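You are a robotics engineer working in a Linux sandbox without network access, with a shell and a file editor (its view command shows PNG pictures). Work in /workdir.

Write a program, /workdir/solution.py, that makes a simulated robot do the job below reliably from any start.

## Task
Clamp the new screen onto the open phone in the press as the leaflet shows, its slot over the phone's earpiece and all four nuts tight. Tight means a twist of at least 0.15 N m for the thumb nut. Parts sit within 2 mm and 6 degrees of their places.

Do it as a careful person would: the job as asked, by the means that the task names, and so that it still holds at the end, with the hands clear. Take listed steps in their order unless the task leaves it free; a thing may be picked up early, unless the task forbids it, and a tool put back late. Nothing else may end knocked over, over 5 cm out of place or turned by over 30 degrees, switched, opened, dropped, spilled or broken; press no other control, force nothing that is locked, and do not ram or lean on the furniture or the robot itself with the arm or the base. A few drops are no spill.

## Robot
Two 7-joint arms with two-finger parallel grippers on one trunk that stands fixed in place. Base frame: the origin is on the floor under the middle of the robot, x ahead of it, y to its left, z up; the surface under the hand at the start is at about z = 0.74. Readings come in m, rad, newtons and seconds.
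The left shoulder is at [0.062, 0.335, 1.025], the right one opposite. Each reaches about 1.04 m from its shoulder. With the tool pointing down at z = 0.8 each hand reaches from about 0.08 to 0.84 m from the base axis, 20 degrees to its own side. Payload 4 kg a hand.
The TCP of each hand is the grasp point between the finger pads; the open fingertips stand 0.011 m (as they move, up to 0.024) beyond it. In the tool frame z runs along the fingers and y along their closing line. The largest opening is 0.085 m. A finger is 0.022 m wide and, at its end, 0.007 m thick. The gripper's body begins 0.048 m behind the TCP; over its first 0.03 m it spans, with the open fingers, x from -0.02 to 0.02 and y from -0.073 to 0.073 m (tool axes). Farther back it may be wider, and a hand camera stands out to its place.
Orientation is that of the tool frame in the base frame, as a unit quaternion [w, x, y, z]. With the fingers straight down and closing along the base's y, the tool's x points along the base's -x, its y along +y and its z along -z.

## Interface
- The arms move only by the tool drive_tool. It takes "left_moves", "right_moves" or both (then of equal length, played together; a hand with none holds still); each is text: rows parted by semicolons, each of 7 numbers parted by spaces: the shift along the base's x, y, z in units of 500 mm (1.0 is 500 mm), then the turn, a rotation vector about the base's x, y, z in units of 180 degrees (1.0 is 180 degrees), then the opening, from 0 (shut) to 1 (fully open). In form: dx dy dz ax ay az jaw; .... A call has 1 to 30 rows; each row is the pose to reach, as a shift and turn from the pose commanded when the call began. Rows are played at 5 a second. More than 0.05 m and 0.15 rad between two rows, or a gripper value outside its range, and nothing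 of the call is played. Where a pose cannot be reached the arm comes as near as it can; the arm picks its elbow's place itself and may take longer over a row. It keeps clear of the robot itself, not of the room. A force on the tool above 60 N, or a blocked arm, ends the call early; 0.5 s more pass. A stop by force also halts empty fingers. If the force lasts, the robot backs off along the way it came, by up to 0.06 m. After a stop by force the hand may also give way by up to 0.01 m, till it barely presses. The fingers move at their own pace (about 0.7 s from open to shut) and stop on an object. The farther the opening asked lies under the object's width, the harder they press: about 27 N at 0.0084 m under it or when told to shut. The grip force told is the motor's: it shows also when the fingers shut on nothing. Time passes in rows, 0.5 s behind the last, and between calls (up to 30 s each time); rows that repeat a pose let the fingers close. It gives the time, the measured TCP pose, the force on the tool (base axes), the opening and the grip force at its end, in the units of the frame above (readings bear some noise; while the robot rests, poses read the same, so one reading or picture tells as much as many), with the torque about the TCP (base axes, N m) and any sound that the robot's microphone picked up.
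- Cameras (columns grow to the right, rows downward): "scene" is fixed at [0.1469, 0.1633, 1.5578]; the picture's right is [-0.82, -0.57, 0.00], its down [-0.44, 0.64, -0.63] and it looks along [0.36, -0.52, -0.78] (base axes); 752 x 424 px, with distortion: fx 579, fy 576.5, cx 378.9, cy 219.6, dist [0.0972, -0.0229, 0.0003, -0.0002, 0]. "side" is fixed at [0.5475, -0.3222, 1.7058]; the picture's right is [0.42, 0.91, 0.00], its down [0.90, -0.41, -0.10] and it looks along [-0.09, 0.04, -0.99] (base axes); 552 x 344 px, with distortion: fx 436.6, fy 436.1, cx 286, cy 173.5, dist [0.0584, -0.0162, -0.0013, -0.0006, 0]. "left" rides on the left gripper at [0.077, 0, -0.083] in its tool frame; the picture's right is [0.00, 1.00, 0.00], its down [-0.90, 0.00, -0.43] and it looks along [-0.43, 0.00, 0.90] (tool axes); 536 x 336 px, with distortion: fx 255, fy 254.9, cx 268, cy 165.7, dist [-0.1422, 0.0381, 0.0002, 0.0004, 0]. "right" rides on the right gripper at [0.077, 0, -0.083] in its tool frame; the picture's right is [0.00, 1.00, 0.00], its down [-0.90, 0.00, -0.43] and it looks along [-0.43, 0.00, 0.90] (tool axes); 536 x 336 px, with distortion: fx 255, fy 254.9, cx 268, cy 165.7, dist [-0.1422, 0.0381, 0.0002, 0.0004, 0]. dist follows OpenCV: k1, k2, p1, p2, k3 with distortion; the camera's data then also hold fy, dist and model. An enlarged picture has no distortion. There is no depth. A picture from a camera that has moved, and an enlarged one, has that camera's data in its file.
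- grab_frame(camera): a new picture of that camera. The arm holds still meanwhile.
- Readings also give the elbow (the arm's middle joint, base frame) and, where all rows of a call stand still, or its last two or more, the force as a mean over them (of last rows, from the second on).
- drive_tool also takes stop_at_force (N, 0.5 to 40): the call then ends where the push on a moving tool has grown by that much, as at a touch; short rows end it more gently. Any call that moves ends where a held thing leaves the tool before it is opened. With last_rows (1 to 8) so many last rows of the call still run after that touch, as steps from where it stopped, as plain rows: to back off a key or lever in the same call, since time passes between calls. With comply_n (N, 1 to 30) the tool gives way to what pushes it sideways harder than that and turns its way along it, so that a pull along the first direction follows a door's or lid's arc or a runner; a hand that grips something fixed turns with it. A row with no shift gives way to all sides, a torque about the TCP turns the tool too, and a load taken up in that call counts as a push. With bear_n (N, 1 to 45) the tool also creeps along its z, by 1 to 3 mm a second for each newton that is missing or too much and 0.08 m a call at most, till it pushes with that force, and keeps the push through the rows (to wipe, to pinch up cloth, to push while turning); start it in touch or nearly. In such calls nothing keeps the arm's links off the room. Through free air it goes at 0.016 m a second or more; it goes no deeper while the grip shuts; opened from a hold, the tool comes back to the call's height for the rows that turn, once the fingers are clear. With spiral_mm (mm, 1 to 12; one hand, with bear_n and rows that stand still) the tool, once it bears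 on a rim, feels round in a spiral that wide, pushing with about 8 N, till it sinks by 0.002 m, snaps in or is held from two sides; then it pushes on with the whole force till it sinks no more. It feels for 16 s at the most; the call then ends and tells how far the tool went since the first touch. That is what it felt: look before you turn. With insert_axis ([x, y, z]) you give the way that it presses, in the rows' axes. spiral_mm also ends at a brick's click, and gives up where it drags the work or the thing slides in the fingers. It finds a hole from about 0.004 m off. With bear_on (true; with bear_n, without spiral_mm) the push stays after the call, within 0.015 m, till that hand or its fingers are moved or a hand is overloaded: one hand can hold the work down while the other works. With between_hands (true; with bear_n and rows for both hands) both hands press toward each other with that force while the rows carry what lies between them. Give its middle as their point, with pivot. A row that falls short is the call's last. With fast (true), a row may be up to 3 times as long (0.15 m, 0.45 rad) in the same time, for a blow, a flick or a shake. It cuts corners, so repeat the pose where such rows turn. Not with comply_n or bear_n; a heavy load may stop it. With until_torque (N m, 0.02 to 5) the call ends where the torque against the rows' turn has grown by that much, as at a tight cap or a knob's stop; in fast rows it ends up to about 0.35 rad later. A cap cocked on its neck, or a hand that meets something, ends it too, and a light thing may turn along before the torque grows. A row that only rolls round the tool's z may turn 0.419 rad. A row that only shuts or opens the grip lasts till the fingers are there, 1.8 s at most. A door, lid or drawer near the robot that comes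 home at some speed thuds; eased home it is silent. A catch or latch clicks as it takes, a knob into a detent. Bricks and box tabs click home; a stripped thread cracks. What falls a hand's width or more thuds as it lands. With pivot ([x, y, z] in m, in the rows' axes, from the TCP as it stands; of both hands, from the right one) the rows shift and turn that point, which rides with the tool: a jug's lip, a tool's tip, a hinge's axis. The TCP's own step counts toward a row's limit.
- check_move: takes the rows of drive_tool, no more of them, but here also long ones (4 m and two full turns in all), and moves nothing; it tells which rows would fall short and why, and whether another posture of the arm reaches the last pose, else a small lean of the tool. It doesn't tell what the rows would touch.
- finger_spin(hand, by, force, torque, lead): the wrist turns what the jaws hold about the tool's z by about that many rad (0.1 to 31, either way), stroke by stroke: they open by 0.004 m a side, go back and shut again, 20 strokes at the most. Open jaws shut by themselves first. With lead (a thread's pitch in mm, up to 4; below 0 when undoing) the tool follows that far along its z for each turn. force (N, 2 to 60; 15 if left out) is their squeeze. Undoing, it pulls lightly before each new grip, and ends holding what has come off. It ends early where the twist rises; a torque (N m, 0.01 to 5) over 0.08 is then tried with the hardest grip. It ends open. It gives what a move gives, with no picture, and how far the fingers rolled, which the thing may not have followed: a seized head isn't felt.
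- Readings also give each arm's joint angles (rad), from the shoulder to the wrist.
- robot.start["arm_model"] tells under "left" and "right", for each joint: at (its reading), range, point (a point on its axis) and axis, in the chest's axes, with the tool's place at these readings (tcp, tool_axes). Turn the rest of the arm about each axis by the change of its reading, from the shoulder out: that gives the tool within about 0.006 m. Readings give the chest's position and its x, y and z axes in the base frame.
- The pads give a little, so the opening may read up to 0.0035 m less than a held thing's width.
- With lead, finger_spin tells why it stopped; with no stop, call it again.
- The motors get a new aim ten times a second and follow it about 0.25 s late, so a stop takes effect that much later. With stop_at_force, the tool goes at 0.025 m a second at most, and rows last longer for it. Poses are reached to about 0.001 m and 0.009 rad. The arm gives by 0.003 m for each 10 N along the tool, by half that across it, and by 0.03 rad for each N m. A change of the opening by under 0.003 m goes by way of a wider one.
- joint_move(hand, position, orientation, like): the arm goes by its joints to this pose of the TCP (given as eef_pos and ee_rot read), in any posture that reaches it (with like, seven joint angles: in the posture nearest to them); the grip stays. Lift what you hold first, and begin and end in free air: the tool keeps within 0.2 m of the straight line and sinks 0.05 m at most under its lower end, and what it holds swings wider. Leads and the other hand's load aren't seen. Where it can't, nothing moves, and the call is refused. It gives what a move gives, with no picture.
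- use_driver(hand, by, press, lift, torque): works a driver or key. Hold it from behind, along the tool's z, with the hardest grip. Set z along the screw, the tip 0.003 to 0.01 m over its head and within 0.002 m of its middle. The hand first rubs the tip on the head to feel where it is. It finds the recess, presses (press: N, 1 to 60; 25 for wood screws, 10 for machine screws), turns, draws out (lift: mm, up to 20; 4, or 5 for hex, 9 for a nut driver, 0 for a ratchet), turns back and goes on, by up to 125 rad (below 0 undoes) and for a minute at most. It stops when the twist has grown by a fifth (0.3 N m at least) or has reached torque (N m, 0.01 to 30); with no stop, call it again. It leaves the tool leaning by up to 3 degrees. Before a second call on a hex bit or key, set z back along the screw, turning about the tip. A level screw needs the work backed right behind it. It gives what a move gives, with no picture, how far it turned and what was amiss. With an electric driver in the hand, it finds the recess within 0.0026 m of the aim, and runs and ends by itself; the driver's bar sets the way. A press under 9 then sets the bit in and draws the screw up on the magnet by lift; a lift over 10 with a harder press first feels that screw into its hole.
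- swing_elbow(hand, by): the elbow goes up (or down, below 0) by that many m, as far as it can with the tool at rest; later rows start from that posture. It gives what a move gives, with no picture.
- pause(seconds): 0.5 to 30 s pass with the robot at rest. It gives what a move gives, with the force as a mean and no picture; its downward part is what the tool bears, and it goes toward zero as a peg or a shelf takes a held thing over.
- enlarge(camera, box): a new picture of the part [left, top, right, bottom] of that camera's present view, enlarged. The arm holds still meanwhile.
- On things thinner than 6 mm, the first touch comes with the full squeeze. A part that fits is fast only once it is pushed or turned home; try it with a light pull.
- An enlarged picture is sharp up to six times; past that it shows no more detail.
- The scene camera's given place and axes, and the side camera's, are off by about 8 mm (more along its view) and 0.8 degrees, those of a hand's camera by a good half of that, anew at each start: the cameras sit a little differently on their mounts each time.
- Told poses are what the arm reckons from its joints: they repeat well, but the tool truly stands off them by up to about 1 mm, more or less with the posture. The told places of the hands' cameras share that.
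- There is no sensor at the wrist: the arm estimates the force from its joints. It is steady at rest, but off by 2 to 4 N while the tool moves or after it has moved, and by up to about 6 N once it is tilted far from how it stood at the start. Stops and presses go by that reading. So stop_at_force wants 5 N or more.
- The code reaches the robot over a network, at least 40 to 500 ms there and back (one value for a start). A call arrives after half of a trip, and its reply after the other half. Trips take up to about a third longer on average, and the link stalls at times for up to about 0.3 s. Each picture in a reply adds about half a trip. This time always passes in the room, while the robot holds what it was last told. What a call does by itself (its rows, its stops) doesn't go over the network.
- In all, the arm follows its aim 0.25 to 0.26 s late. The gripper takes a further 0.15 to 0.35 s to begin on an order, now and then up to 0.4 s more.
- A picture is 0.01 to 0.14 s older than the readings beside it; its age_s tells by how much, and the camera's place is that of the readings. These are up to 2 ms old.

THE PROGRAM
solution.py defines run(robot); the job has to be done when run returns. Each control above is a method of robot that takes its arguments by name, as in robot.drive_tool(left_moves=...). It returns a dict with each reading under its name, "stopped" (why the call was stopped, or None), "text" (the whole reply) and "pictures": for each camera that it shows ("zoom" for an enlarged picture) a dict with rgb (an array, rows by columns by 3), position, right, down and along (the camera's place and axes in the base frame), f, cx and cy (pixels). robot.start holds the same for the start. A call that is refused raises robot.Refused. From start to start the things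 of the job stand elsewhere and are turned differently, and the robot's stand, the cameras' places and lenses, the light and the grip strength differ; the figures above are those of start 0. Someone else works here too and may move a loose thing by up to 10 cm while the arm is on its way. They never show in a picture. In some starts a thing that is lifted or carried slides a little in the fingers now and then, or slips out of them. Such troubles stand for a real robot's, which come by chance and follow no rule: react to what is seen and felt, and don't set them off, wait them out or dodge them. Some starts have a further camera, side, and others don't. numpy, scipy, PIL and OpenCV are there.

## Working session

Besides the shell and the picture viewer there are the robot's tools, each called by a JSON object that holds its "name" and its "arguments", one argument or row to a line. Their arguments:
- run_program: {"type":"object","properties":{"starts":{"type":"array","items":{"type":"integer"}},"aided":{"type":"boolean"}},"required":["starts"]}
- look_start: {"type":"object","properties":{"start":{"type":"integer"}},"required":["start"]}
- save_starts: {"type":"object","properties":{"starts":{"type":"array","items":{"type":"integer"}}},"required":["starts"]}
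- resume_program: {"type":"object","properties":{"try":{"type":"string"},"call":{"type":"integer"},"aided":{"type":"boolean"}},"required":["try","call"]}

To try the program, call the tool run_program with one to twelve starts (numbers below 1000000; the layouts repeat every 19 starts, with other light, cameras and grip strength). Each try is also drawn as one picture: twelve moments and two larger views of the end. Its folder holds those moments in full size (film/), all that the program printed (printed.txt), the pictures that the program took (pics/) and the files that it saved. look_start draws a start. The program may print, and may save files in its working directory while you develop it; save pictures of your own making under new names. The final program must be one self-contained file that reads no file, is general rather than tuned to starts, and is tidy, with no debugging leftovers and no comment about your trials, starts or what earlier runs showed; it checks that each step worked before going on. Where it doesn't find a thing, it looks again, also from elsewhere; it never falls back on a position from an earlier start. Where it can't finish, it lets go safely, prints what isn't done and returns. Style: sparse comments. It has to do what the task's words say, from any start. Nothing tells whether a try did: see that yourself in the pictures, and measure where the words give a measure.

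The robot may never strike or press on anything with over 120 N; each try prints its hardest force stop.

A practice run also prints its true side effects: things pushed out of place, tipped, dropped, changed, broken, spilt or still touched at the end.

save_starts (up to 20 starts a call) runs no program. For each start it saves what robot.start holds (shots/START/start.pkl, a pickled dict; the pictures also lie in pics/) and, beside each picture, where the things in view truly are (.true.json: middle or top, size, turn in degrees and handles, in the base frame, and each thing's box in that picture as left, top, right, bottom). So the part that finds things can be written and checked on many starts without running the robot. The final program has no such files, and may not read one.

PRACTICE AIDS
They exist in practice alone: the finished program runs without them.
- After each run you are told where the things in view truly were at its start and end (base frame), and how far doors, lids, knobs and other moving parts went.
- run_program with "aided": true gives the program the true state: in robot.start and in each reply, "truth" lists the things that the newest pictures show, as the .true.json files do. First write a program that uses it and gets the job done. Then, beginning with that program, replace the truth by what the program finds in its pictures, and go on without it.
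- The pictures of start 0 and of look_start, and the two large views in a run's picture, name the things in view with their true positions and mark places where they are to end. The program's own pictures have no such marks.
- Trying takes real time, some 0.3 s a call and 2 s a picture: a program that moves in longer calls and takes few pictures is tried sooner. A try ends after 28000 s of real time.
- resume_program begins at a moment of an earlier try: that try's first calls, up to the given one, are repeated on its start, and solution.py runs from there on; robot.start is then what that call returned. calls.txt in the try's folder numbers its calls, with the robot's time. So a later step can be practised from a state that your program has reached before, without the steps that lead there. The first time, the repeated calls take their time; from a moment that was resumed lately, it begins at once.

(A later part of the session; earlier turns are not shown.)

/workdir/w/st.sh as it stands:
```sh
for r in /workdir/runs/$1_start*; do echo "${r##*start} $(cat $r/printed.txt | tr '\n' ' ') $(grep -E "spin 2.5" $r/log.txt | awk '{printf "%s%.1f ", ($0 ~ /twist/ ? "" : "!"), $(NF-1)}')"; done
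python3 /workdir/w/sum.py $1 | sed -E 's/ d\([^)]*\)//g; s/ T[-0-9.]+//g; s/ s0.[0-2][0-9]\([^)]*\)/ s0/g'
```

{"name": "run_program", "arguments": {
  "starts": [103,87,100,111,99,91,93,101,76,77,78,86]
}}

```text
start 103: the program ran to its end; ended at 1621 s after 538 calls; force stops 0; side effects: none; picture: runs/027_start103/film.png
truly, at the start (base frame, m): press pad middle [0.742, 0.078, 0.755], turned -43.0 degrees; open phone middle [0.65, 0.365, 0.746], turned 140.0 degrees; new screen middle [0.85, 0.185, 0.754], turned -47.0 degrees; pressure bar middle [0.55, 0.428, 0.748], turned 79.0 degrees; pressure bar middle [0.565, 0.187, 0.748], turned -59.0 degrees; thumb nut middle [0.458, 0.362, 0.749], turned 34.0 degrees; thumb nut middle [0.544, 0.308, 0.749], turned 125.0 degrees; thumb nut middle [0.739, 0.202, 0.749], turned -165.0 degrees; thumb nut middle [0.498, 0.268, 0.749], turned 145.0 degrees; yellow usb plug middle [0.534, 0.538, 0.744], turned -45.0 degrees; yellow barrel plug middle [0.503, 0.569, 0.745], turned -45.0 degrees; yellow patch lead middle [0.433, 0.469, 0.742]; white usb plug middle [0.457, 0.614, 0.744], turned -45.0 degrees; white usb-c plug middle [0.426, 0.645, 0.743], turned -45.0 degrees; white patch lead middle [0.357, 0.546, 0.742]; blue network plug middle [0.382, 0.692, 0.745], turned -45.0 degrees
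truly, at the end (base frame, m): press pad middle [0.725, 0.293, 0.756], turned -45.0 degrees; open phone middle [0.725, 0.293, 0.762], turned -45.0 degrees; new screen middle [0.726, 0.293, 0.766], turned -45.0 degrees; pressure bar middle [0.749, 0.318, 0.773], turned -45.0 degrees; pressure bar middle [0.701, 0.269, 0.773], turned -45.0 degrees; thumb nut middle [0.779, 0.288, 0.786], turned -34.0 degrees; thumb nut middle [0.671, 0.299, 0.786], turned 49.0 degrees; thumb nut middle [0.73, 0.24, 0.786], turned -169.0 degrees; thumb nut middle [0.719, 0.347, 0.786], turned 129.0 degrees; long parts mat middle [0.796, 0.132, 0.747], turned -45.0 degrees; leaflet middle [0.865, 0.462, 0.875], turned -45.0 degrees; yellow usb plug middle [0.534, 0.538, 0.744], turned -45.0 degrees; yellow patch lead middle [0.433, 0.469, 0.742]; yellow barrel plug middle [0.503, 0.569, 0.745], turned -45.0 degrees
The screen is clamped.

start 87: the program ran to its end; ended at 1609 s after 515 calls; force stops 0; side effects: none; picture: runs/027_start87/film.png
truly, at the start (base frame, m): press pad middle [0.435, -0.417, 0.755], turned -88.0 degrees; open phone middle [0.462, -0.13, 0.746], turned 119.0 degrees; new screen middle [0.587, -0.417, 0.754], turned -92.0 degrees; pressure bar middle [0.597, -0.028, 0.748], turned -154.0 degrees; pressure bar middle [0.602, -0.174, 0.748], turned 175.0 degrees; thumb nut middle [0.656, -0.105, 0.749], turned 129.0 degrees; thumb nut middle [0.434, -0.269, 0.749], turned -89.0 degrees; thumb nut middle [0.379, -0.264, 0.749], turned 39.0 degrees; thumb nut middle [0.459, -0.317, 0.749], turned 100.0 degrees; yellow patch lead middle [0.488, 0.075, 0.742]; white patch lead middle [0.489, 0.183, 0.742]; yellow usb plug middle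 [0.607, 0.053, 0.744], turned -90.0 degrees; yellow barrel plug middle [0.608, 0.097, 0.745], turned -90.0 degrees; long parts mat middle [0.511, -0.417, 0.747], turned -90.0 degrees; white usb plug middle [0.607, 0.161, 0.744], turned -90.0 degrees; white usb-c plug middle [0.608, 0.205, 0.743], turned -90.0 degrees
truly, at the end (base frame, m): press pad middle [0.57, -0.255, 0.756], turned -90.0 degrees; open phone middle [0.57, -0.255, 0.762], turned -90.0 degrees; new screen middle [0.57, -0.255, 0.766], turned -90.0 degrees; pressure bar middle [0.605, -0.255, 0.773], turned -90.0 degrees; pressure bar middle [0.536, -0.255, 0.773], turned -90.0 degrees; thumb nut middle [0.536, -0.213, 0.786], turned 105.0 degrees; thumb nut middle [0.536, -0.297, 0.786], turned -123.0 degrees; thumb nut middle [0.604, -0.297, 0.786], turned -7.0 degrees; thumb nut middle [0.604, -0.213, 0.786], turned 73.0 degrees; long parts mat middle [0.511, -0.417, 0.747], turned -90.0 degrees; leaflet middle [0.789, -0.235, 0.875], turned -90.0 degrees; yellow usb plug middle [0.607, 0.053, 0.744], turned -90.0 degrees; yellow patch lead middle [0.488, 0.075, 0.742]; blue patch lead middle [0.488, 0.291, 0.743]; yellow barrel plug middle [0.608, 0.097, 0.745], turned -90.0 degrees; white patch lead middle [0.489, 0.183, 0.742]
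The screen is clamped.

start 100: the program ran to its end; ended at 1578 s after 525 calls; force stops 0; side effects: none; picture: runs/027_start100/film.png
truly, at the start (base frame, m): press pad middle [0.541, -0.419, 0.755], turned -84.0 degrees; open phone middle [0.567, -0.105, 0.746], turned 177.0 degrees; new screen middle [0.693, -0.408, 0.754], turned -88.0 degrees; pressure bar middle [0.657, -0.137, 0.748], turned -116.0 degrees; pressure bar middle [0.748, -0.118, 0.748], turned -104.0 degrees; thumb nut middle [0.49, -0.308, 0.749], turned 168.0 degrees; thumb nut middle [0.494, -0.176, 0.749], turned 166.0 degrees; thumb nut middle [0.608, 0.022, 0.747], turned -73.0 degrees; thumb nut middle [0.735, 0.009, 0.748], turned -143.0 degrees; blue patch lead middle [0.588, 0.291, 0.743]; focus bracket middle [0.61, 0.794, 0.764], turned -84.0 degrees; blue network plug middle [0.709, 0.313, 0.745], turned -90.0 degrees; blue network plug middle [0.709, 0.269, 0.745], turned -90.0 degrees; long parts mat middle [0.617, -0.413, 0.747], turned -86.0 degrees; white patch lead middle [0.589, 0.183, 0.742]
truly, at the end (base frame, m): press pad middle [0.67, -0.255, 0.756], turned -90.0 degrees; open phone middle [0.67, -0.255, 0.762], turned -90.0 degrees; new screen middle [0.671, -0.255, 0.766], turned -90.0 degrees; pressure bar middle [0.705, -0.255, 0.773], turned -90.0 degrees; pressure bar middle [0.636, -0.255, 0.773], turned -91.0 degrees; thumb nut middle [0.704, -0.213, 0.786], turned 119.0 degrees; thumb nut middle [0.636, -0.297, 0.786], turned 133.0 degrees; thumb nut middle [0.704, -0.297, 0.786], turned -113.0 degrees; thumb nut middle [0.636, -0.213, 0.786], turned 144.0 degrees; long parts mat middle [0.617, -0.413, 0.747], turned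 -86.0 degrees; leaflet middle [0.889, -0.235, 0.875], turned -90.0 degrees; blue patch lead middle [0.588, 0.291, 0.743]; yellow usb plug middle [0.707, 0.053, 0.744], turned -90.0 degrees; focus bracket middle [0.61, 0.794, 0.764], turned -84.0 degrees; yellow patch lead middle [0.588, 0.075, 0.742]; blue network plug middle [0.709, 0.313, 0.745], turned -90.0 degrees
The screen is clamped.

start 111: the program ran to its end; ended at 2051 s after 658 calls; force stops 0; side effects: none; picture: runs/027_start111/film.png
truly, at the start (base frame, m): press pad middle [0.496, -0.487, 0.755], turned -95.0 degrees; open phone middle [0.495, -0.151, 0.746], turned -124.0 degrees; new screen middle [0.647, -0.507, 0.754], turned -99.0 degrees; pressure bar middle [0.626, -0.191, 0.748], turned -94.0 degrees; pressure bar middle [0.699, -0.191, 0.748], turned -106.0 degrees; thumb nut middle [0.62, -0.099, 0.749], turned -102.0 degrees; thumb nut middle [0.693, -0.094, 0.748], turned -38.0 degrees; thumb nut middle [0.495, -0.337, 0.749], turned 144.0 degrees; thumb nut middle [0.47, -0.289, 0.749], turned 170.0 degrees; long parts mat middle [0.572, -0.497, 0.747], turned -97.0 degrees; focus bracket middle [0.56, 0.694, 0.764], turned -84.0 degrees; blue patch lead middle [0.538, 0.191, 0.743]; blue network plug middle [0.659, 0.213, 0.745], turned -90.0 degrees
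truly, at the end (base frame, m): press pad middle [0.62, -0.355, 0.756], turned -90.0 degrees; open phone middle [0.62, -0.354, 0.762], turned -90.0 degrees; new screen middle [0.62, -0.354, 0.766], turned -90.0 degrees; pressure bar middle [0.586, -0.355, 0.773], turned 89.0 degrees; pressure bar middle [0.654, -0.355, 0.773], turned 90.0 degrees; thumb nut middle [0.586, -0.397, 0.786], turned -138.0 degrees; thumb nut middle [0.654, -0.313, 0.786], turned -68.0 degrees; thumb nut middle [0.654, -0.397, 0.786], turned 110.0 degrees; thumb nut middle [0.586, -0.313, 0.786], turned 141.0 degrees; long parts mat middle [0.572, -0.497, 0.747], turned -97.0 degrees; leaflet middle [0.839, -0.335, 0.875], turned -90.0 degrees; yellow usb plug middle [0.657, -0.047, 0.744], turned -90.0 degrees; yellow patch lead middle [0.538, -0.025, 0.742]; focus bracket middle [0.56, 0.694, 0.764], turned -84.0 degrees; yellow barrel plug middle [0.658, -0.003, 0.745], turned -90.0 degrees; blue patch lead middle [0.538, 0.191, 0.743]
The screen is clamped.

start 99: the program ran to its end; ended at 342 s after 160 calls; force stops 0; side effects: none; picture: runs/027_start99/film.png
truly, at the start (base frame, m): press pad middle [0.544, -0.41, 0.755], turned -92.0 degrees; open phone middle [0.591, -0.063, 0.746], turned 44.0 degrees; new screen middle [0.696, -0.42, 0.754], turned -96.0 degrees; pressure bar middle [0.69, -0.051, 0.748], turned 79.0 degrees; pressure bar middle [0.757, -0.13, 0.748], turned -96.0 degrees; thumb nut middle [0.548, -0.161, 0.749], turned -164.0 degrees; thumb nut middle [0.591, -0.182, 0.749], turned 96.0 degrees; thumb nut middle [0.528, -0.259, 0.749], turned -44.0 degrees; thumb nut middle [0.499, -0.308, 0.749], turned -69.0 degrees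; blue patch lead middle [0.588, 0.291, 0.743]; blue network plug middle [0.709, 0.313, 0.745], turned -90.0 degrees; blue network plug middle [0.709, 0.269, 0.745], turned -90.0 degrees; white patch lead middle [0.589, 0.183, 0.742]; focus bracket middle [0.61, 0.794, 0.764], turned -84.0 degrees
truly, at the end (base frame, m): press pad middle [0.67, -0.255, 0.756], turned -90.0 degrees; open phone middle [0.67, -0.255, 0.762], turned -90.0 degrees; new screen middle [0.67, -0.265, 0.767], turned -90.0 degrees; pressure bar middle [0.69, -0.051, 0.748], turned 79.0 degrees; pressure bar middle [0.757, -0.13, 0.748], turned -96.0 degrees; thumb nut middle [0.548, -0.161, 0.749], turned -164.0 degrees; thumb nut middle [0.591, -0.182, 0.749], turned 96.0 degrees; thumb nut middle [0.528, -0.259, 0.749], turned -44.0 degrees; thumb nut middle [0.499, -0.308, 0.749], turned -69.0 degrees; long parts mat middle [0.62, -0.415, 0.747], turned -94.0 degrees; leaflet middle [0.892, -0.227, 0.875], turned -91.0 degrees; blue patch lead middle [0.588, 0.291, 0.743]; yellow usb plug middle [0.707, 0.053, 0.744], turned -90.0 degrees; yellow patch lead middle [0.588, 0.075, 0.742]; blue network plug middle [0.709, 0.313, 0.745], turned -90.0 degrees; yellow barrel plug middle [0.708, 0.097, 0.745], turned -90.0 degrees
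Stopped: the screen won't lie down in the phone.
Not done: screen into the phone, bars onto the studs, nuts onto the studs, nuts tightened.

start 91: the program ran to its end; ended at 1668 s after 521 calls; force stops 0; side effects: none; picture: runs/027_start91/film.png
truly, at the start (base frame, m): press pad middle [0.543, -0.38, 0.755], turned -86.0 degrees; open phone middle [0.572, -0.123, 0.746], turned -92.0 degrees; new screen middle [0.695, -0.375, 0.754], turned -90.0 degrees; pressure bar middle [0.721, -0.081, 0.748], turned -138.0 degrees; pressure bar middle [0.556, -0.237, 0.748], turned -103.0 degrees; thumb nut middle [0.665, -0.163, 0.749], turned 1.0 degrees; thumb nut middle [0.642, -0.063, 0.749], turned 6.0 degrees; thumb nut middle [0.486, -0.221, 0.749], turned 107.0 degrees; thumb nut middle [0.517, -0.052, 0.749], turned 28.0 degrees; yellow patch lead middle [0.588, 0.075, 0.742]; long parts mat middle [0.619, -0.377, 0.747], turned -88.0 degrees; white patch lead middle [0.589, 0.183, 0.742]; yellow usb plug middle [0.707, 0.053, 0.744], turned -90.0 degrees; yellow barrel plug middle [0.708, 0.097, 0.745], turned -90.0 degrees; white usb plug middle [0.707, 0.161, 0.744], turned -90.0 degrees; white usb-c plug middle [0.708, 0.205, 0.743], turned -90.0 degrees
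truly, at the end (base frame, m): press pad middle [0.67, -0.255, 0.756], turned -90.0 degrees; open phone middle [0.67, -0.255, 0.762], turned -90.0 degrees; new screen middle [0.671, -0.256, 0.766], turned -90.0 degrees; pressure bar middle [0.636, -0.255, 0.773], turned -90.0 degrees; pressure bar middle [0.705, -0.255, 0.773], turned -90.0 degrees; thumb nut middle [0.636, -0.213, 0.786], turned -76.0 degrees; thumb nut middle [0.636, -0.297, 0.786], turned -38.0 degrees; thumb nut middle [0.704, -0.213, 0.786], turned 75.0 degrees; thumb nut middle [0.704, -0.297, 0.786], turned -5.0 degrees; long parts mat middle [0.619, -0.377, 0.747], turned -88.0 degrees; leaflet middle [0.891, -0.243, 0.875], turned -90.0 degrees; yellow usb plug middle [0.707, 0.053, 0.744], turned -90.0 degrees; yellow patch lead middle [0.588, 0.075, 0.742]; yellow barrel plug middle [0.708, 0.097, 0.745], turned -90.0 degrees
The screen is clamped.

start 93: the program ran to its end; ended at 1543 s after 496 calls; force stops 0; side effects: none; picture: runs/027_start93/film.png
truly, at the start (base frame, m): press pad middle [0.546, -0.375, 0.755], turned -86.0 degrees; open phone middle [0.594, -0.135, 0.746], turned -85.0 degrees; new screen middle [0.698, -0.369, 0.754], turned -90.0 degrees; pressure bar middle [0.606, -0.005, 0.748], turned 12.0 degrees; pressure bar middle [0.726, -0.149, 0.748], turned -34.0 degrees; thumb nut middle [0.568, -0.209, 0.749], turned -100.0 degrees; thumb nut middle [0.559, -0.063, 0.749], turned 94.0 degrees; thumb nut middle [0.521, -0.227, 0.749], turned -117.0 degrees; thumb nut middle [0.645, -0.062, 0.749], turned -106.0 degrees; yellow patch lead middle [0.588, 0.075, 0.742]; white patch lead middle [0.589, 0.183, 0.742]; long parts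 mat middle [0.622, -0.372, 0.747], turned -88.0 degrees; yellow usb plug middle [0.707, 0.053, 0.744], turned -90.0 degrees; blue patch lead middle [0.588, 0.291, 0.743]; yellow barrel plug middle [0.708, 0.097, 0.745], turned -90.0 degrees
truly, at the end (base frame, m): press pad middle [0.67, -0.255, 0.756], turned -90.0 degrees; open phone middle [0.67, -0.255, 0.762], turned -90.0 degrees; new screen middle [0.671, -0.256, 0.766], turned -90.0 degrees; pressure bar middle [0.705, -0.255, 0.773], turned 90.0 degrees; pressure bar middle [0.636, -0.255, 0.773], turned 90.0 degrees; thumb nut middle [0.636, -0.297, 0.786], turned -127.0 degrees; thumb nut middle [0.636, -0.213, 0.786], turned 69.0 degrees; thumb nut middle [0.704, -0.213, 0.786], turned -148.0 degrees; thumb nut middle [0.704, -0.297, 0.786], turned -145.0 degrees; long parts mat middle [0.622, -0.372, 0.747], turned -88.0 degrees; leaflet middle [0.889, -0.235, 0.875], turned -90.0 degrees; yellow usb plug middle [0.707, 0.053, 0.744], turned -90.0 degrees; yellow patch lead middle [0.588, 0.075, 0.742]; yellow barrel plug middle [0.708, 0.097, 0.745], turned -90.0 degrees
The screen is clamped.

start 101: the program ran to its end; ended at 1662 s after 512 calls; force stops 0; side effects: none; picture: runs/027_start101/film.png
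truly, at the start (base frame, m): press pad middle [0.534, -0.369, 0.755], turned -88.0 degrees; open phone middle [0.543, -0.085, 0.746], turned 11.0 degrees; new screen middle [0.686, -0.368, 0.754], turned -92.0 degrees; pressure bar middle [0.654, -0.132, 0.748], turned 114.0 degrees; pressure bar middle [0.739, -0.134, 0.748], turned 103.0 degrees; thumb nut middle [0.577, -0.249, 0.749], turned -163.0 degrees; thumb nut middle [0.523, -0.223, 0.749], turned 107.0 degrees; thumb nut middle [0.477, -0.185, 0.748], turned -163.0 degrees; thumb nut middle [0.724, -0.007, 0.749], turned 132.0 degrees; yellow patch lead middle [0.588, 0.075, 0.742]; white patch lead middle [0.589, 0.183, 0.742]; long parts mat middle [0.61, -0.368, 0.747], turned -90.0 degrees; blue patch lead middle [0.588, 0.291, 0.743]
truly, at the end (base frame, m): press pad middle [0.67, -0.255, 0.756], turned -90.0 degrees; open phone middle [0.67, -0.255, 0.762], turned -90.0 degrees; new screen middle [0.67, -0.255, 0.766], turned -90.0 degrees; pressure bar middle [0.704, -0.255, 0.773], turned -90.0 degrees; pressure bar middle [0.636, -0.255, 0.773], turned -90.0 degrees; thumb nut middle [0.704, -0.213, 0.786], turned 128.0 degrees; thumb nut middle [0.636, -0.297, 0.786], turned 79.0 degrees; thumb nut middle [0.704, -0.297, 0.786], turned 166.0 degrees; thumb nut middle [0.636, -0.213, 0.786], turned 82.0 degrees; long parts mat middle [0.61, -0.368, 0.747], turned -90.0 degrees; leaflet middle [0.889, -0.235, 0.875], turned -90.0 degrees; yellow usb plug middle [0.707, 0.053, 0.744], turned -90.0 degrees; yellow patch lead middle [0.588, 0.075, 0.742]; yellow barrel plug middle [0.708, 0.097, 0.745], turned -90.0 degrees
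The screen is clamped.

start 76: the program ran to its end; ended at 1565 s after 492 calls; force stops 0; side effects: none; picture: runs/027_start76/film.png
truly, at the start (base frame, m): press pad middle [0.434, -0.419, 0.755], turned -84.0 degrees; open phone middle [0.4, -0.197, 0.746], turned 175.0 degrees; new screen middle [0.586, -0.409, 0.754], turned -88.0 degrees; pressure bar middle [0.537, -0.162, 0.748], turned 175.0 degrees; pressure bar middle [0.653, -0.153, 0.748], turned 97.0 degrees; thumb nut middle [0.627, -0.037, 0.749], turned 94.0 degrees; thumb nut middle [0.603, -0.099, 0.749], turned 172.0 degrees; thumb nut middle [0.441, -0.293, 0.749], turned -13.0 degrees; thumb nut middle [0.526, -0.025, 0.749], turned -78.0 degrees; yellow usb plug middle [0.607, 0.053, 0.744], turned -90.0 degrees; yellow patch lead middle [0.488, 0.075, 0.742]; yellow barrel plug middle [0.608, 0.097, 0.745], turned -90.0 degrees; white usb plug middle [0.607, 0.161, 0.744], turned -90.0 degrees; white patch lead middle [0.489, 0.183, 0.742]; white usb-c plug middle [0.608, 0.205, 0.743], turned -90.0 degrees; blue network plug middle [0.609, 0.269, 0.745], turned -90.0 degrees
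truly, at the end (base frame, m): press pad middle [0.57, -0.255, 0.756], turned -90.0 degrees; open phone middle [0.57, -0.255, 0.762], turned -90.0 degrees; new screen middle [0.57, -0.254, 0.766], turned -90.0 degrees; pressure bar middle [0.605, -0.255, 0.773], turned -90.0 degrees; pressure bar middle [0.536, -0.255, 0.773], turned 90.0 degrees; thumb nut middle [0.604, -0.297, 0.786], turned 63.0 degrees; thumb nut middle [0.536, -0.297, 0.786], turned 149.0 degrees; thumb nut middle [0.604, -0.213, 0.786], turned -70.0 degrees; thumb nut middle [0.536, -0.213, 0.786], turned -118.0 degrees; long parts mat middle [0.51, -0.414, 0.747], turned -86.0 degrees; leaflet middle [0.789, -0.235, 0.875], turned -90.0 degrees; yellow usb plug middle [0.607, 0.053, 0.744], turned -90.0 degrees; yellow patch lead middle [0.488, 0.075, 0.742]; blue patch lead middle [0.488, 0.291, 0.743]; yellow barrel plug middle [0.608, 0.097, 0.745], turned -90.0 degrees; white patch lead middle [0.489, 0.183, 0.742]
The screen is clamped.

start 77: the program ran to its end; ended at 1495 s after 487 calls; force stops 0; side effects: none; picture: runs/027_start77/film.png
truly, at the start (base frame, m): press pad middle [0.488, -0.517, 0.755], turned -90.0 degrees; open phone middle [0.502, -0.102, 0.746], turned -91.0 degrees; new screen middle [0.639, -0.523, 0.754], turned -94.0 degrees; pressure bar middle [0.631, -0.256, 0.748], turned -163.0 degrees; pressure bar middle [0.676, -0.133, 0.748], turned 52.0 degrees; thumb nut middle [0.447, -0.349, 0.749], turned 107.0 degrees; thumb nut middle [0.457, -0.21, 0.749], turned 56.0 degrees; thumb nut middle [0.529, -0.363, 0.749], turned 68.0 degrees; thumb nut middle [0.473, -0.263, 0.749], turned -151.0 degrees; yellow patch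 lead middle [0.538, -0.025, 0.742]; white patch lead middle [0.539, 0.083, 0.742]; long parts mat middle [0.563, -0.52, 0.747], turned -92.0 degrees; yellow usb plug middle [0.657, -0.047, 0.744], turned -90.0 degrees; yellow barrel plug middle [0.658, -0.003, 0.745], turned -90.0 degrees; blue patch lead middle [0.538, 0.191, 0.743]; white usb plug middle [0.657, 0.061, 0.744], turned -90.0 degrees
truly, at the end (base frame, m): press pad middle [0.62, -0.355, 0.756], turned -90.0 degrees; open phone middle [0.62, -0.355, 0.762], turned -90.0 degrees; new screen middle [0.62, -0.355, 0.766], turned -90.0 degrees; pressure bar middle [0.654, -0.355, 0.773], turned 90.0 degrees; pressure bar middle [0.586, -0.356, 0.773], turned -90.0 degrees; thumb nut middle [0.654, -0.397, 0.786], turned 78.0 degrees; thumb nut middle [0.654, -0.313, 0.786], turned 41.0 degrees; thumb nut middle [0.586, -0.397, 0.786], turned 39.0 degrees; thumb nut middle [0.586, -0.313, 0.786], turned 170.0 degrees; long parts mat middle [0.563, -0.52, 0.747], turned -92.0 degrees; leaflet middle [0.846, -0.328, 0.875], turned -90.0 degrees; yellow usb plug middle [0.657, -0.047, 0.744], turned -90.0 degrees; yellow patch lead middle [0.538, -0.025, 0.742]; yellow barrel plug middle [0.658, -0.003, 0.745], turned -90.0 degrees
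The screen is clamped.

start 78: the program ran to its end; ended at 1592 s after 518 calls; force stops 0; side effects: none; picture: runs/027_start78/film.png
truly, at the start (base frame, m): press pad middle [0.341, -0.507, 0.755], turned -89.0 degrees; open phone middle [0.388, -0.193, 0.746], turned 89.0 degrees; new screen middle [0.493, -0.51, 0.754], turned -93.0 degrees; pressure bar middle [0.488, -0.174, 0.748], turned -78.0 degrees; pressure bar middle [0.547, -0.167, 0.748], turned -85.0 degrees; thumb nut middle [0.281, -0.291, 0.749], turned -113.0 degrees; thumb nut middle [0.315, -0.115, 0.749], turned 46.0 degrees; thumb nut middle [0.339, -0.276, 0.749], turned 36.0 degrees; thumb nut middle [0.324, -0.366, 0.749], turned 36.0 degrees; long parts mat middle [0.417, -0.509, 0.747], turned -91.0 degrees; yellow barrel plug middle [0.508, -0.003, 0.745], turned -90.0 degrees; yellow usb plug middle [0.507, -0.047, 0.744], turned -90.0 degrees; white usb plug middle [0.507, 0.061, 0.744], turned -90.0 degrees; white usb-c plug middle [0.508, 0.105, 0.743], turned -90.0 degrees; yellow patch lead middle [0.388, -0.025, 0.742]; leaflet middle [0.689, -0.335, 0.875], turned -90.0 degrees
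truly, at the end (base frame, m): press pad middle [0.47, -0.355, 0.756], turned -90.0 degrees; open phone middle [0.47, -0.355, 0.762], turned -90.0 degrees; new screen middle [0.47, -0.354, 0.766], turned -90.0 degrees; pressure bar middle [0.436, -0.355, 0.773], turned 90.0 degrees; pressure bar middle [0.505, -0.355, 0.773], turned 90.0 degrees; thumb nut middle [0.436, -0.397, 0.786], turned -157.0 degrees; thumb nut middle [0.436, -0.313, 0.786], turned 25.0 degrees; thumb nut middle [0.504, -0.397, 0.786], turned -13.0 degrees; thumb nut middle [0.504, -0.313, 0.786], turned 16.0 degrees; long parts mat middle [0.417, -0.509, 0.747], turned -91.0 degrees; leaflet middle [0.689, -0.335, 0.875], turned -90.0 degrees; yellow usb plug middle [0.507, -0.047, 0.744], turned -90.0 degrees; blue patch lead middle [0.388, 0.191, 0.743]; yellow patch lead middle [0.388, -0.025, 0.742]; yellow barrel plug middle [0.508, -0.003, 0.745], turned -90.0 degrees; blue network plug middle [0.509, 0.213, 0.745], turned -90.0 degrees
The screen is clamped.

start 86: the program ran to its end; ended at 1532 s after 488 calls; force stops 0; side effects: none; picture: runs/027_start86/film.png
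truly, at the start (base frame, m): press pad middle [0.451, -0.471, 0.755], turned -84.0 degrees; open phone middle [0.479, -0.048, 0.746], turned 96.0 degrees; new screen middle [0.603, -0.46, 0.754], turned -88.0 degrees; pressure bar middle [0.587, -0.076, 0.748], turned -80.0 degrees; pressure bar middle [0.638, -0.189, 0.748], turned -91.0 degrees; thumb nut middle [0.529, -0.19, 0.749], turned -164.0 degrees; thumb nut middle [0.439, -0.356, 0.749], turned -10.0 degrees; thumb nut middle [0.413, -0.226, 0.749], turned -118.0 degrees; thumb nut middle [0.581, -0.167, 0.749], turned -13.0 degrees; yellow patch lead middle [0.488, 0.025, 0.742]; white patch lead middle [0.489, 0.133, 0.742]; yellow usb plug middle [0.607, 0.003, 0.744], turned -90.0 degrees; yellow barrel plug middle [0.608, 0.047, 0.745], turned -90.0 degrees; white usb plug middle [0.607, 0.111, 0.744], turned -90.0 degrees; blue patch lead middle [0.488, 0.241, 0.743]; white usb-c plug middle [0.608, 0.155, 0.743], turned -90.0 degrees
truly, at the end (base frame, m): press pad middle [0.57, -0.305, 0.756], turned -90.0 degrees; open phone middle [0.57, -0.305, 0.762], turned -90.0 degrees; new screen middle [0.57, -0.305, 0.766], turned -90.0 degrees; pressure bar middle [0.536, -0.305, 0.773], turned -89.0 degrees; pressure bar middle [0.605, -0.304, 0.773], turned -90.0 degrees; thumb nut middle [0.604, -0.347, 0.786], turned 162.0 degrees; thumb nut middle [0.604, -0.263, 0.786], turned -44.0 degrees; thumb nut middle [0.536, -0.347, 0.786], turned -143.0 degrees; thumb nut middle [0.536, -0.263, 0.786], turned -45.0 degrees; long parts mat middle [0.527, -0.466, 0.747], turned -86.0 degrees; leaflet middle [0.789, -0.285, 0.875], turned -90.0 degrees; yellow usb plug middle [0.607, 0.003,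 0.744], turned -90.0 degrees; yellow patch lead middle [0.488, 0.025, 0.742]; blue patch lead middle [0.488, 0.241, 0.743]; yellow barrel plug middle [0.608, 0.047, 0.745], turned -90.0 degrees
The screen is clamped.
```

```bash
cd /workdir && sh w/st.sh 027 && cat runs/027_start99/log.txt | tail -80
```

```text
100 The screen is clamped.  1.9 0.0 1.9 0.5 0.0 0.0 0.0 0.0 
101 The screen is clamped.  1.6 1.2 !2.5 0.7 0.0 0.3 0.4 0.0 0.4 
103 The screen is clamped.  0.2 1.2 0.0 1.2 0.3 0.0 0.0 0.0 
111 The screen is clamped.  2.3 0.2 0.7 1.2 0.3 1.1 !2.5 0.2 0.4 0.3 !2.5 !2.5 0.2 !2.5 !2.5 !2.5 0.4 1.2 
76 The screen is clamped.  2.2 1.2 2.1 0.0 0.0 0.4 0.0 0.0 
77 The screen is clamped.  0.3 1.9 0.2 0.7 0.0 0.0 0.0 0.0 
78 The screen is clamped.  1.6 !2.5 0.7 2.1 0.3 0.6 0.0 0.2 0.0 0.0 0.0 0.0 0.4 
86 The screen is clamped.  1.2 0.8 0.6 1.2 0.0 0.3 0.0 0.0 
87 The screen is clamped.  1.9 !2.5 0.0 !2.5 0.0 0.0 0.0 0.0 0.0 0.0 
91 The screen is clamped.  2.3 1.9 0.2 1.9 0.5 !2.5 1.0 0.0 0.5 !2.5 1.2 0.0 0.0 0.0 
93 The screen is clamped.  !2.5 1.6 1.9 0.0 0.3 0.0 0.1 0.4 0.0 
99 Stopped: the screen won't lie down in the phone. Not done: screen into the phone, bars onto the studs, nuts onto the studs, nuts tightened.  
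start76 | pad@23 | phone@48 | screen@72 r(0.3 0.2) top13.3 | bar@100 | bar@129 | nut@161 | nut@230 | nut@299 | nut@366
start77 | pad@22 | phone@45 | screen@69 r(0.1 0.2) top13.2 | bar@98 | bar@127 | nut@158 SLID@173(-1.3 -2.3|-0.2 0.6) | nut@224 SLID@243(-1.7 0.7|-0.3 1.2) | nut@296 | nut@366
start78 | pad@22 | phone@47 | screen@70 r(-0.3 0.1) s1.00(0.6 -2.0 0.7|-0.3 0.1) top14.1 DRAG@99 top13.0 | bar@107 | bar@136 SLID@151(1.6 -0.3|0.0 0.1) | nut@164 | nut@235 | nut@300 | nut@366
start86 | pad@22 s0.76(-0.2 -0.5 -1.4|-0.0 0.4) | phone@45 | screen@68 r(-0.3 0.3) top13.3 | bar@96 | bar@124 | nut@155 | nut@222 | nut@291 | nut@363
start87 | pad@23 | phone@48 | screen@72 r(0.2 -0.2) top13.2 | bar@106 | bar@134 gNone PUSH@138 | bar@146 g7.55 | nut@177 | nut@243 | nut@312 | nut@379
start91 | pad@24 | phone@51 | screen@74 r(-0.0 -0.4) top13.3 | bar@105 | bar@134 | nut@162 | nut@226 | nut@297 | nut@361
start93 | pad@21 | phone@47 | screen@75 r(0.0 0.1) top13.2 | bar@102 | bar@131 | nut@159 | nut@230 | nut@300 | nut@365
start99 | pad@20 | phone@62 | screen@89 LOST@106 s0.44(-2.2 0.6 0.8|0.5 0.7) top14.5 DRAG@113 s0.44(0.3 0.5 0.6|0.1 0.4) top13.9 DRAG@121 s0.43(0.6 0.6 0.8|0.1 0.3) top14.0 DRAG@130 s0.43(0.3 0.6 0.8|-0.0 0.3) top14.0 DRAG@139 s0.46(0.1 0.6 0.0|-0.0 0.8) top14.1 DRAG@148 s0.46(0.1 0.6 1.5|-0.0 -0.6) top13.9 EXC
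start100 | pad@30 s0.91(-0.6 -0.0 -1.6|-0.0 0.2) | phone@58 | screen@82 r(-0.1 -0.1) top13.2 | bar@110 | bar@138 LOW0.00 | bar@146 | nut@177 | nut@244 | nut@314 | nut@381 LOW0.68 h0.38 SLID@392(-0.2 0.5|0.3 -3.0) | nut@397
start101 | pad@23 | phone@48 | screen@79 r(-0.2 -0.1) top13.0 | bar@113 | bar@142 | nut@173 | nut@245 | nut@316 | nut@381 h0.70
start103 | pad@22 | phone@45 g5.78 STOPPED@59 s0.36(0.7 1.6 2.0|1.1 -0.1) s0.39(1.0 1.9 1.8|0.6 0.1) s0 | phone@66 | screen@91 g4.33 r(-0.2 0.1) top14.0 DRAG@121 top13.5 | bar@129 | bar@157 SLID@173(-0.2 -2.9|0.0 0.4) | nut@186 LOST@199 s0 s0 | nut@206 | nut@272 | nut@343 | nut@410
start111 | pad@19 | phone@46 STOPPED@59 s0 s0 | phone@66 | phone@87 g3.08 | phone@106 g3.07 PUSH@110 | phone@118 SLID@136(-0.2 -2.9|0.6 -0.2) | screen@145 r(0.0 -0.1) top12.9 | bar@177 SLID@192(1.7 -3.1|-0.0 0.3) | bar@205 | nut@233 | nut@306 | nut@374 h0.37 SLID@385(0.2 0.7|5.6 0.0) | nut@390 | nut@461
[20]   notice bar 2 [0.97, 0.9, 0.21] (87.2 125.2 -12.1 | -0.0 0.0 83.8) (20.3 204.1 -12.1 | -0.0 0.0 79.4)
[20]   notice nut 4 [0.78, 0.76, 0.72, 0.65, 0.23] (-171.7 -53.0 -12.0 | -0.0 -0.0 -0.0) (-79.1 73.8 -12.1 | -0.0 -0.0 -0.0) (-142.0 -3.7 -12.0 | -0.0 -0.0 0.0) (-122.2 94.6 -12.1 | -0.0 -0.0 -0.0)
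[20] install pad 66.7
[23]   notice pad 1 [0.95, 0.91] (-125.9 -155.5 -0.9 | -0.0 -0.0 -1.7)
[23]   notice phone 1 []
[23]   notice screen 1 []
[23]   notice bar 2 []
[23]   notice nut 4 [0.96, 0.96, 0.6, 0.3] (-141.5 -3.6 -12.0 | -0.0 -0.0 -0.0) (-171.4 -52.9 -12.0 | -0.0 -0.0 -0.0)
[23]  grasp 0.0055 (0.0 -0.0 18.4 | 180.0 0.0 -0.0) 0.066
[26]  low look 0.9783 (-125.8 -155.6 -1.0 | -0.0 0.2 -1.7) 
[29]  closed 0.058 34.4 (0.4 -0.7 18.7 | 180.0 0.0 -0.3)
[30]  hold 1.0 (-0.6 -0.4 18.6 | -179.6 -0.1 -0.2) (-1.0 0.4 0.2 | 0.4 0.1 0.2)
[32]  hold 0.9565 (-0.7 -0.7 18.8 | -179.4 -0.3 -0.1) (-0.2 0.3 -0.3 | 0.2 0.1 -0.1)
[34]  local press 0.3169 (0.1 -0.1 -0.0 | -0.0 0.0 -0.0)
[34]  hold 0.9348 (-0.6 -0.4 18.3 | -179.1 -0.2 -0.1) (0.1 -0.3 0.5 | 0.3 -0.1 0.0)
[42]  hold 0.9348 (-0.5 -0.4 18.5 | -179.0 -0.4 -0.1) (0.1 -0.0 -0.2 | 0.2 0.2 -0.0)
[43]  down True 0.0049 0.0033 (0.6 -0.2 4.9 | -0.2 0.1 -0.1) [ 0.8 -0.9 -0.3]
[45]  hold 0.9348 (-1.0 -0.4 18.8 | -179.0 -0.2 -0.1) (-0.5 0.0 -0.3 | -0.0 -0.2 0.0)
[50]  hold 0.913 (-0.9 -0.3 18.6 | -179.1 -0.2 0.0) (0.1 -0.1 0.2 | -0.1 -0.0 -0.1)
[51]  down True 0.0049 0.0034 (0.0 0.1 4.9 | -0.1 -0.3 -0.0) [-1.7  2.6 -1.8]
[53]  hold 0.913 (-0.5 -0.6 18.8 | -179.1 -0.1 -0.0) (0.4 0.2 -0.2 | -0.0 -0.1 0.0)
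[57]  hold 0.9348 (-0.8 -0.6 18.8 | -179.0 -0.2 -0.0) (-0.2 0.0 0.0 | 0.1 0.1 0.0)
[58]  down True 0.0014 0.0004 (-0.3 -0.3 1.4 | 0.4 0.3 0.0) [-1.9  2.7 -0.8]
[62]  seated 0.9783 (-0.3 -0.2 -1.0 | -0.0 0.5 0.1)
[62] install phone 141.7
[65]   notice phone 1 [0.85, 0.85] (-79.2 192.4 -12.1 | 0.0 0.0 134.3)
[65]   notice screen 1 []
[65]   notice bar 2 [0.58, 0.14] (20.3 203.9 -12.1 | -0.0 0.0 79.4)
[65]   notice nut 4 [0.61, 0.6, 0.19] (-122.1 94.1 -12.1 | -0.0 -0.0 -0.0)
[65]  grasp 0.5318 (0.0 -0.0 20.9 | 180.0 0.0 -0.0) 0.066
[68]  low look 0.9179 (-78.7 192.0 -12.4 | -0.0 0.0 134.4) 
[71]  closed 0.058 34.1 (0.0 -0.0 20.9 | -179.9 0.2 0.1)
[72]  hold 0.9179 (0.3 -0.2 20.7 | -179.9 0.2 0.1) (0.3 0.2 0.2 | 0.1 0.0 -0.1)
[74]  hold 0.9179 (0.2 0.0 20.8 | -179.9 0.2 0.1) (-0.1 -0.2 -0.1 | 0.0 -0.0 0.0)
[76]  local press 0.4397 (-0.1 -0.1 -0.0 | -0.0 0.0 0.0)
[76]  hold 0.9179 (-1.0 -0.5 20.7 | -179.8 0.2 0.0) (-1.2 0.6 0.1 | 0.0 0.0 0.1)
[84]  hold 0.9179 (-0.4 -0.1 20.3 | -179.8 0.3 0.0) (0.6 -0.4 0.4 | 0.1 -0.1 -0.0)
[85]  down True 0.0013 0.0063 (0.7 -0.6 1.3 | 0.2 -0.3 -0.1) [-0.1  2.1  0.3]
[89]  seated 0.9179 (0.2 -0.3 -0.2 | -0.0 0.1 -0.1)
[89] install screen 199.9
[92]   notice screen 1 [0.81, 0.81, 0.08] (25.4 -164.9 -0.9 | -0.0 -0.0 -5.6)
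[92]   notice bar 2 []
[92]   notice nut 4 []
[92]  grasp 0.0026 (0.0 -0.0 18.5 | 180.0 0.0 -0.0) 0.063
[95]  low look 1.0 (25.7 -165.0 -0.3 | 0.1 0.1 -5.6) 
[98]  closed 0.0547 34.2 (-0.2 0.2 19.0 | -179.9 -0.1 -0.1)
[99]  hold 1.0 (0.1 -0.6 18.6 | -179.6 -0.3 0.1) (0.3 0.6 0.4 | 0.4 0.1 -0.1)
[101]  hold 1.0 (0.3 -0.6 19.4 | -179.2 -0.3 0.1) (0.2 0.0 -0.8 | 0.4 -0.0 0.0)
[103]  local press 0.3214 (-0.1 -0.2 -0.0 | -0.0 0.0 0.0)
[103]  hold 1.0 (0.3 -0.7 18.4 | -178.9 -0.4 0.2) (-0.1 0.1 0.9 | 0.3 0.1 -0.1)
[106]  lost
[109]  seated 0.4405 (-2.2 0.6 0.8 | 0.5 0.7 0.2)
[113]  screen top 0.0145
[113]  drag [ 0.00222513 -0.00064166 -0.        ] 0
[117]  seated 0.4444 (0.3 0.5 0.6 | 0.1 0.4 0.3)
[121]  screen top 0.0139
[121]  drag [-0.00026517 -0.00051392 -0.        ] 0.0015
[126]  seated 0.4286 (0.6 0.6 0.8 | 0.1 0.3 0.2)
[130]  screen top 0.014
[130]  drag [-0.00056873 -0.00055619 -0.        ] 0.0025
[135]  seated 0.4286 (0.3 0.6 0.8 | -0.0 0.3 0.1)
[139]  screen top 0.014
[139]  drag [-0.00030057 -0.00056524 -0.        ] 0.0015
[144]  seated 0.4643 (0.1 0.6 0.0 | -0.0 0.8 0.4)
[148]  screen top 0.0141
[148]  drag [-5.98644858e-05 -6.40704615e-04 -0.00000000e+00] 0.003
[153]  seated 0.4643 (0.1 0.6 1.5 | -0.0 -0.6 -0.3)
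[157]  screen top 0.0139
[157] Traceback (most recent call last):
  File "solution.py", line 1496, in run
    job.do(steps)
    ~~~~~~^^^^^^^
  File "solution.py", line 1459, in do
    self.seat(self.install(SCREEN, place, RIM_LEVEL + 0.0025, RIM_LEVEL), place)
    ~~~~~~~~~^^^^^^^^^^^^^^^^^^^^^^^^^^^^^^^^^^^^^^^^^^^^^^^^^^^^^^^^^^^^^^^^^^^
  File "solution.py", line 1391, in seat
    raise Trouble("the screen won't lie down in the phone")
<run_path>.Trouble: the screen won't lie down in the phone

[160] cpu 22.8974
```

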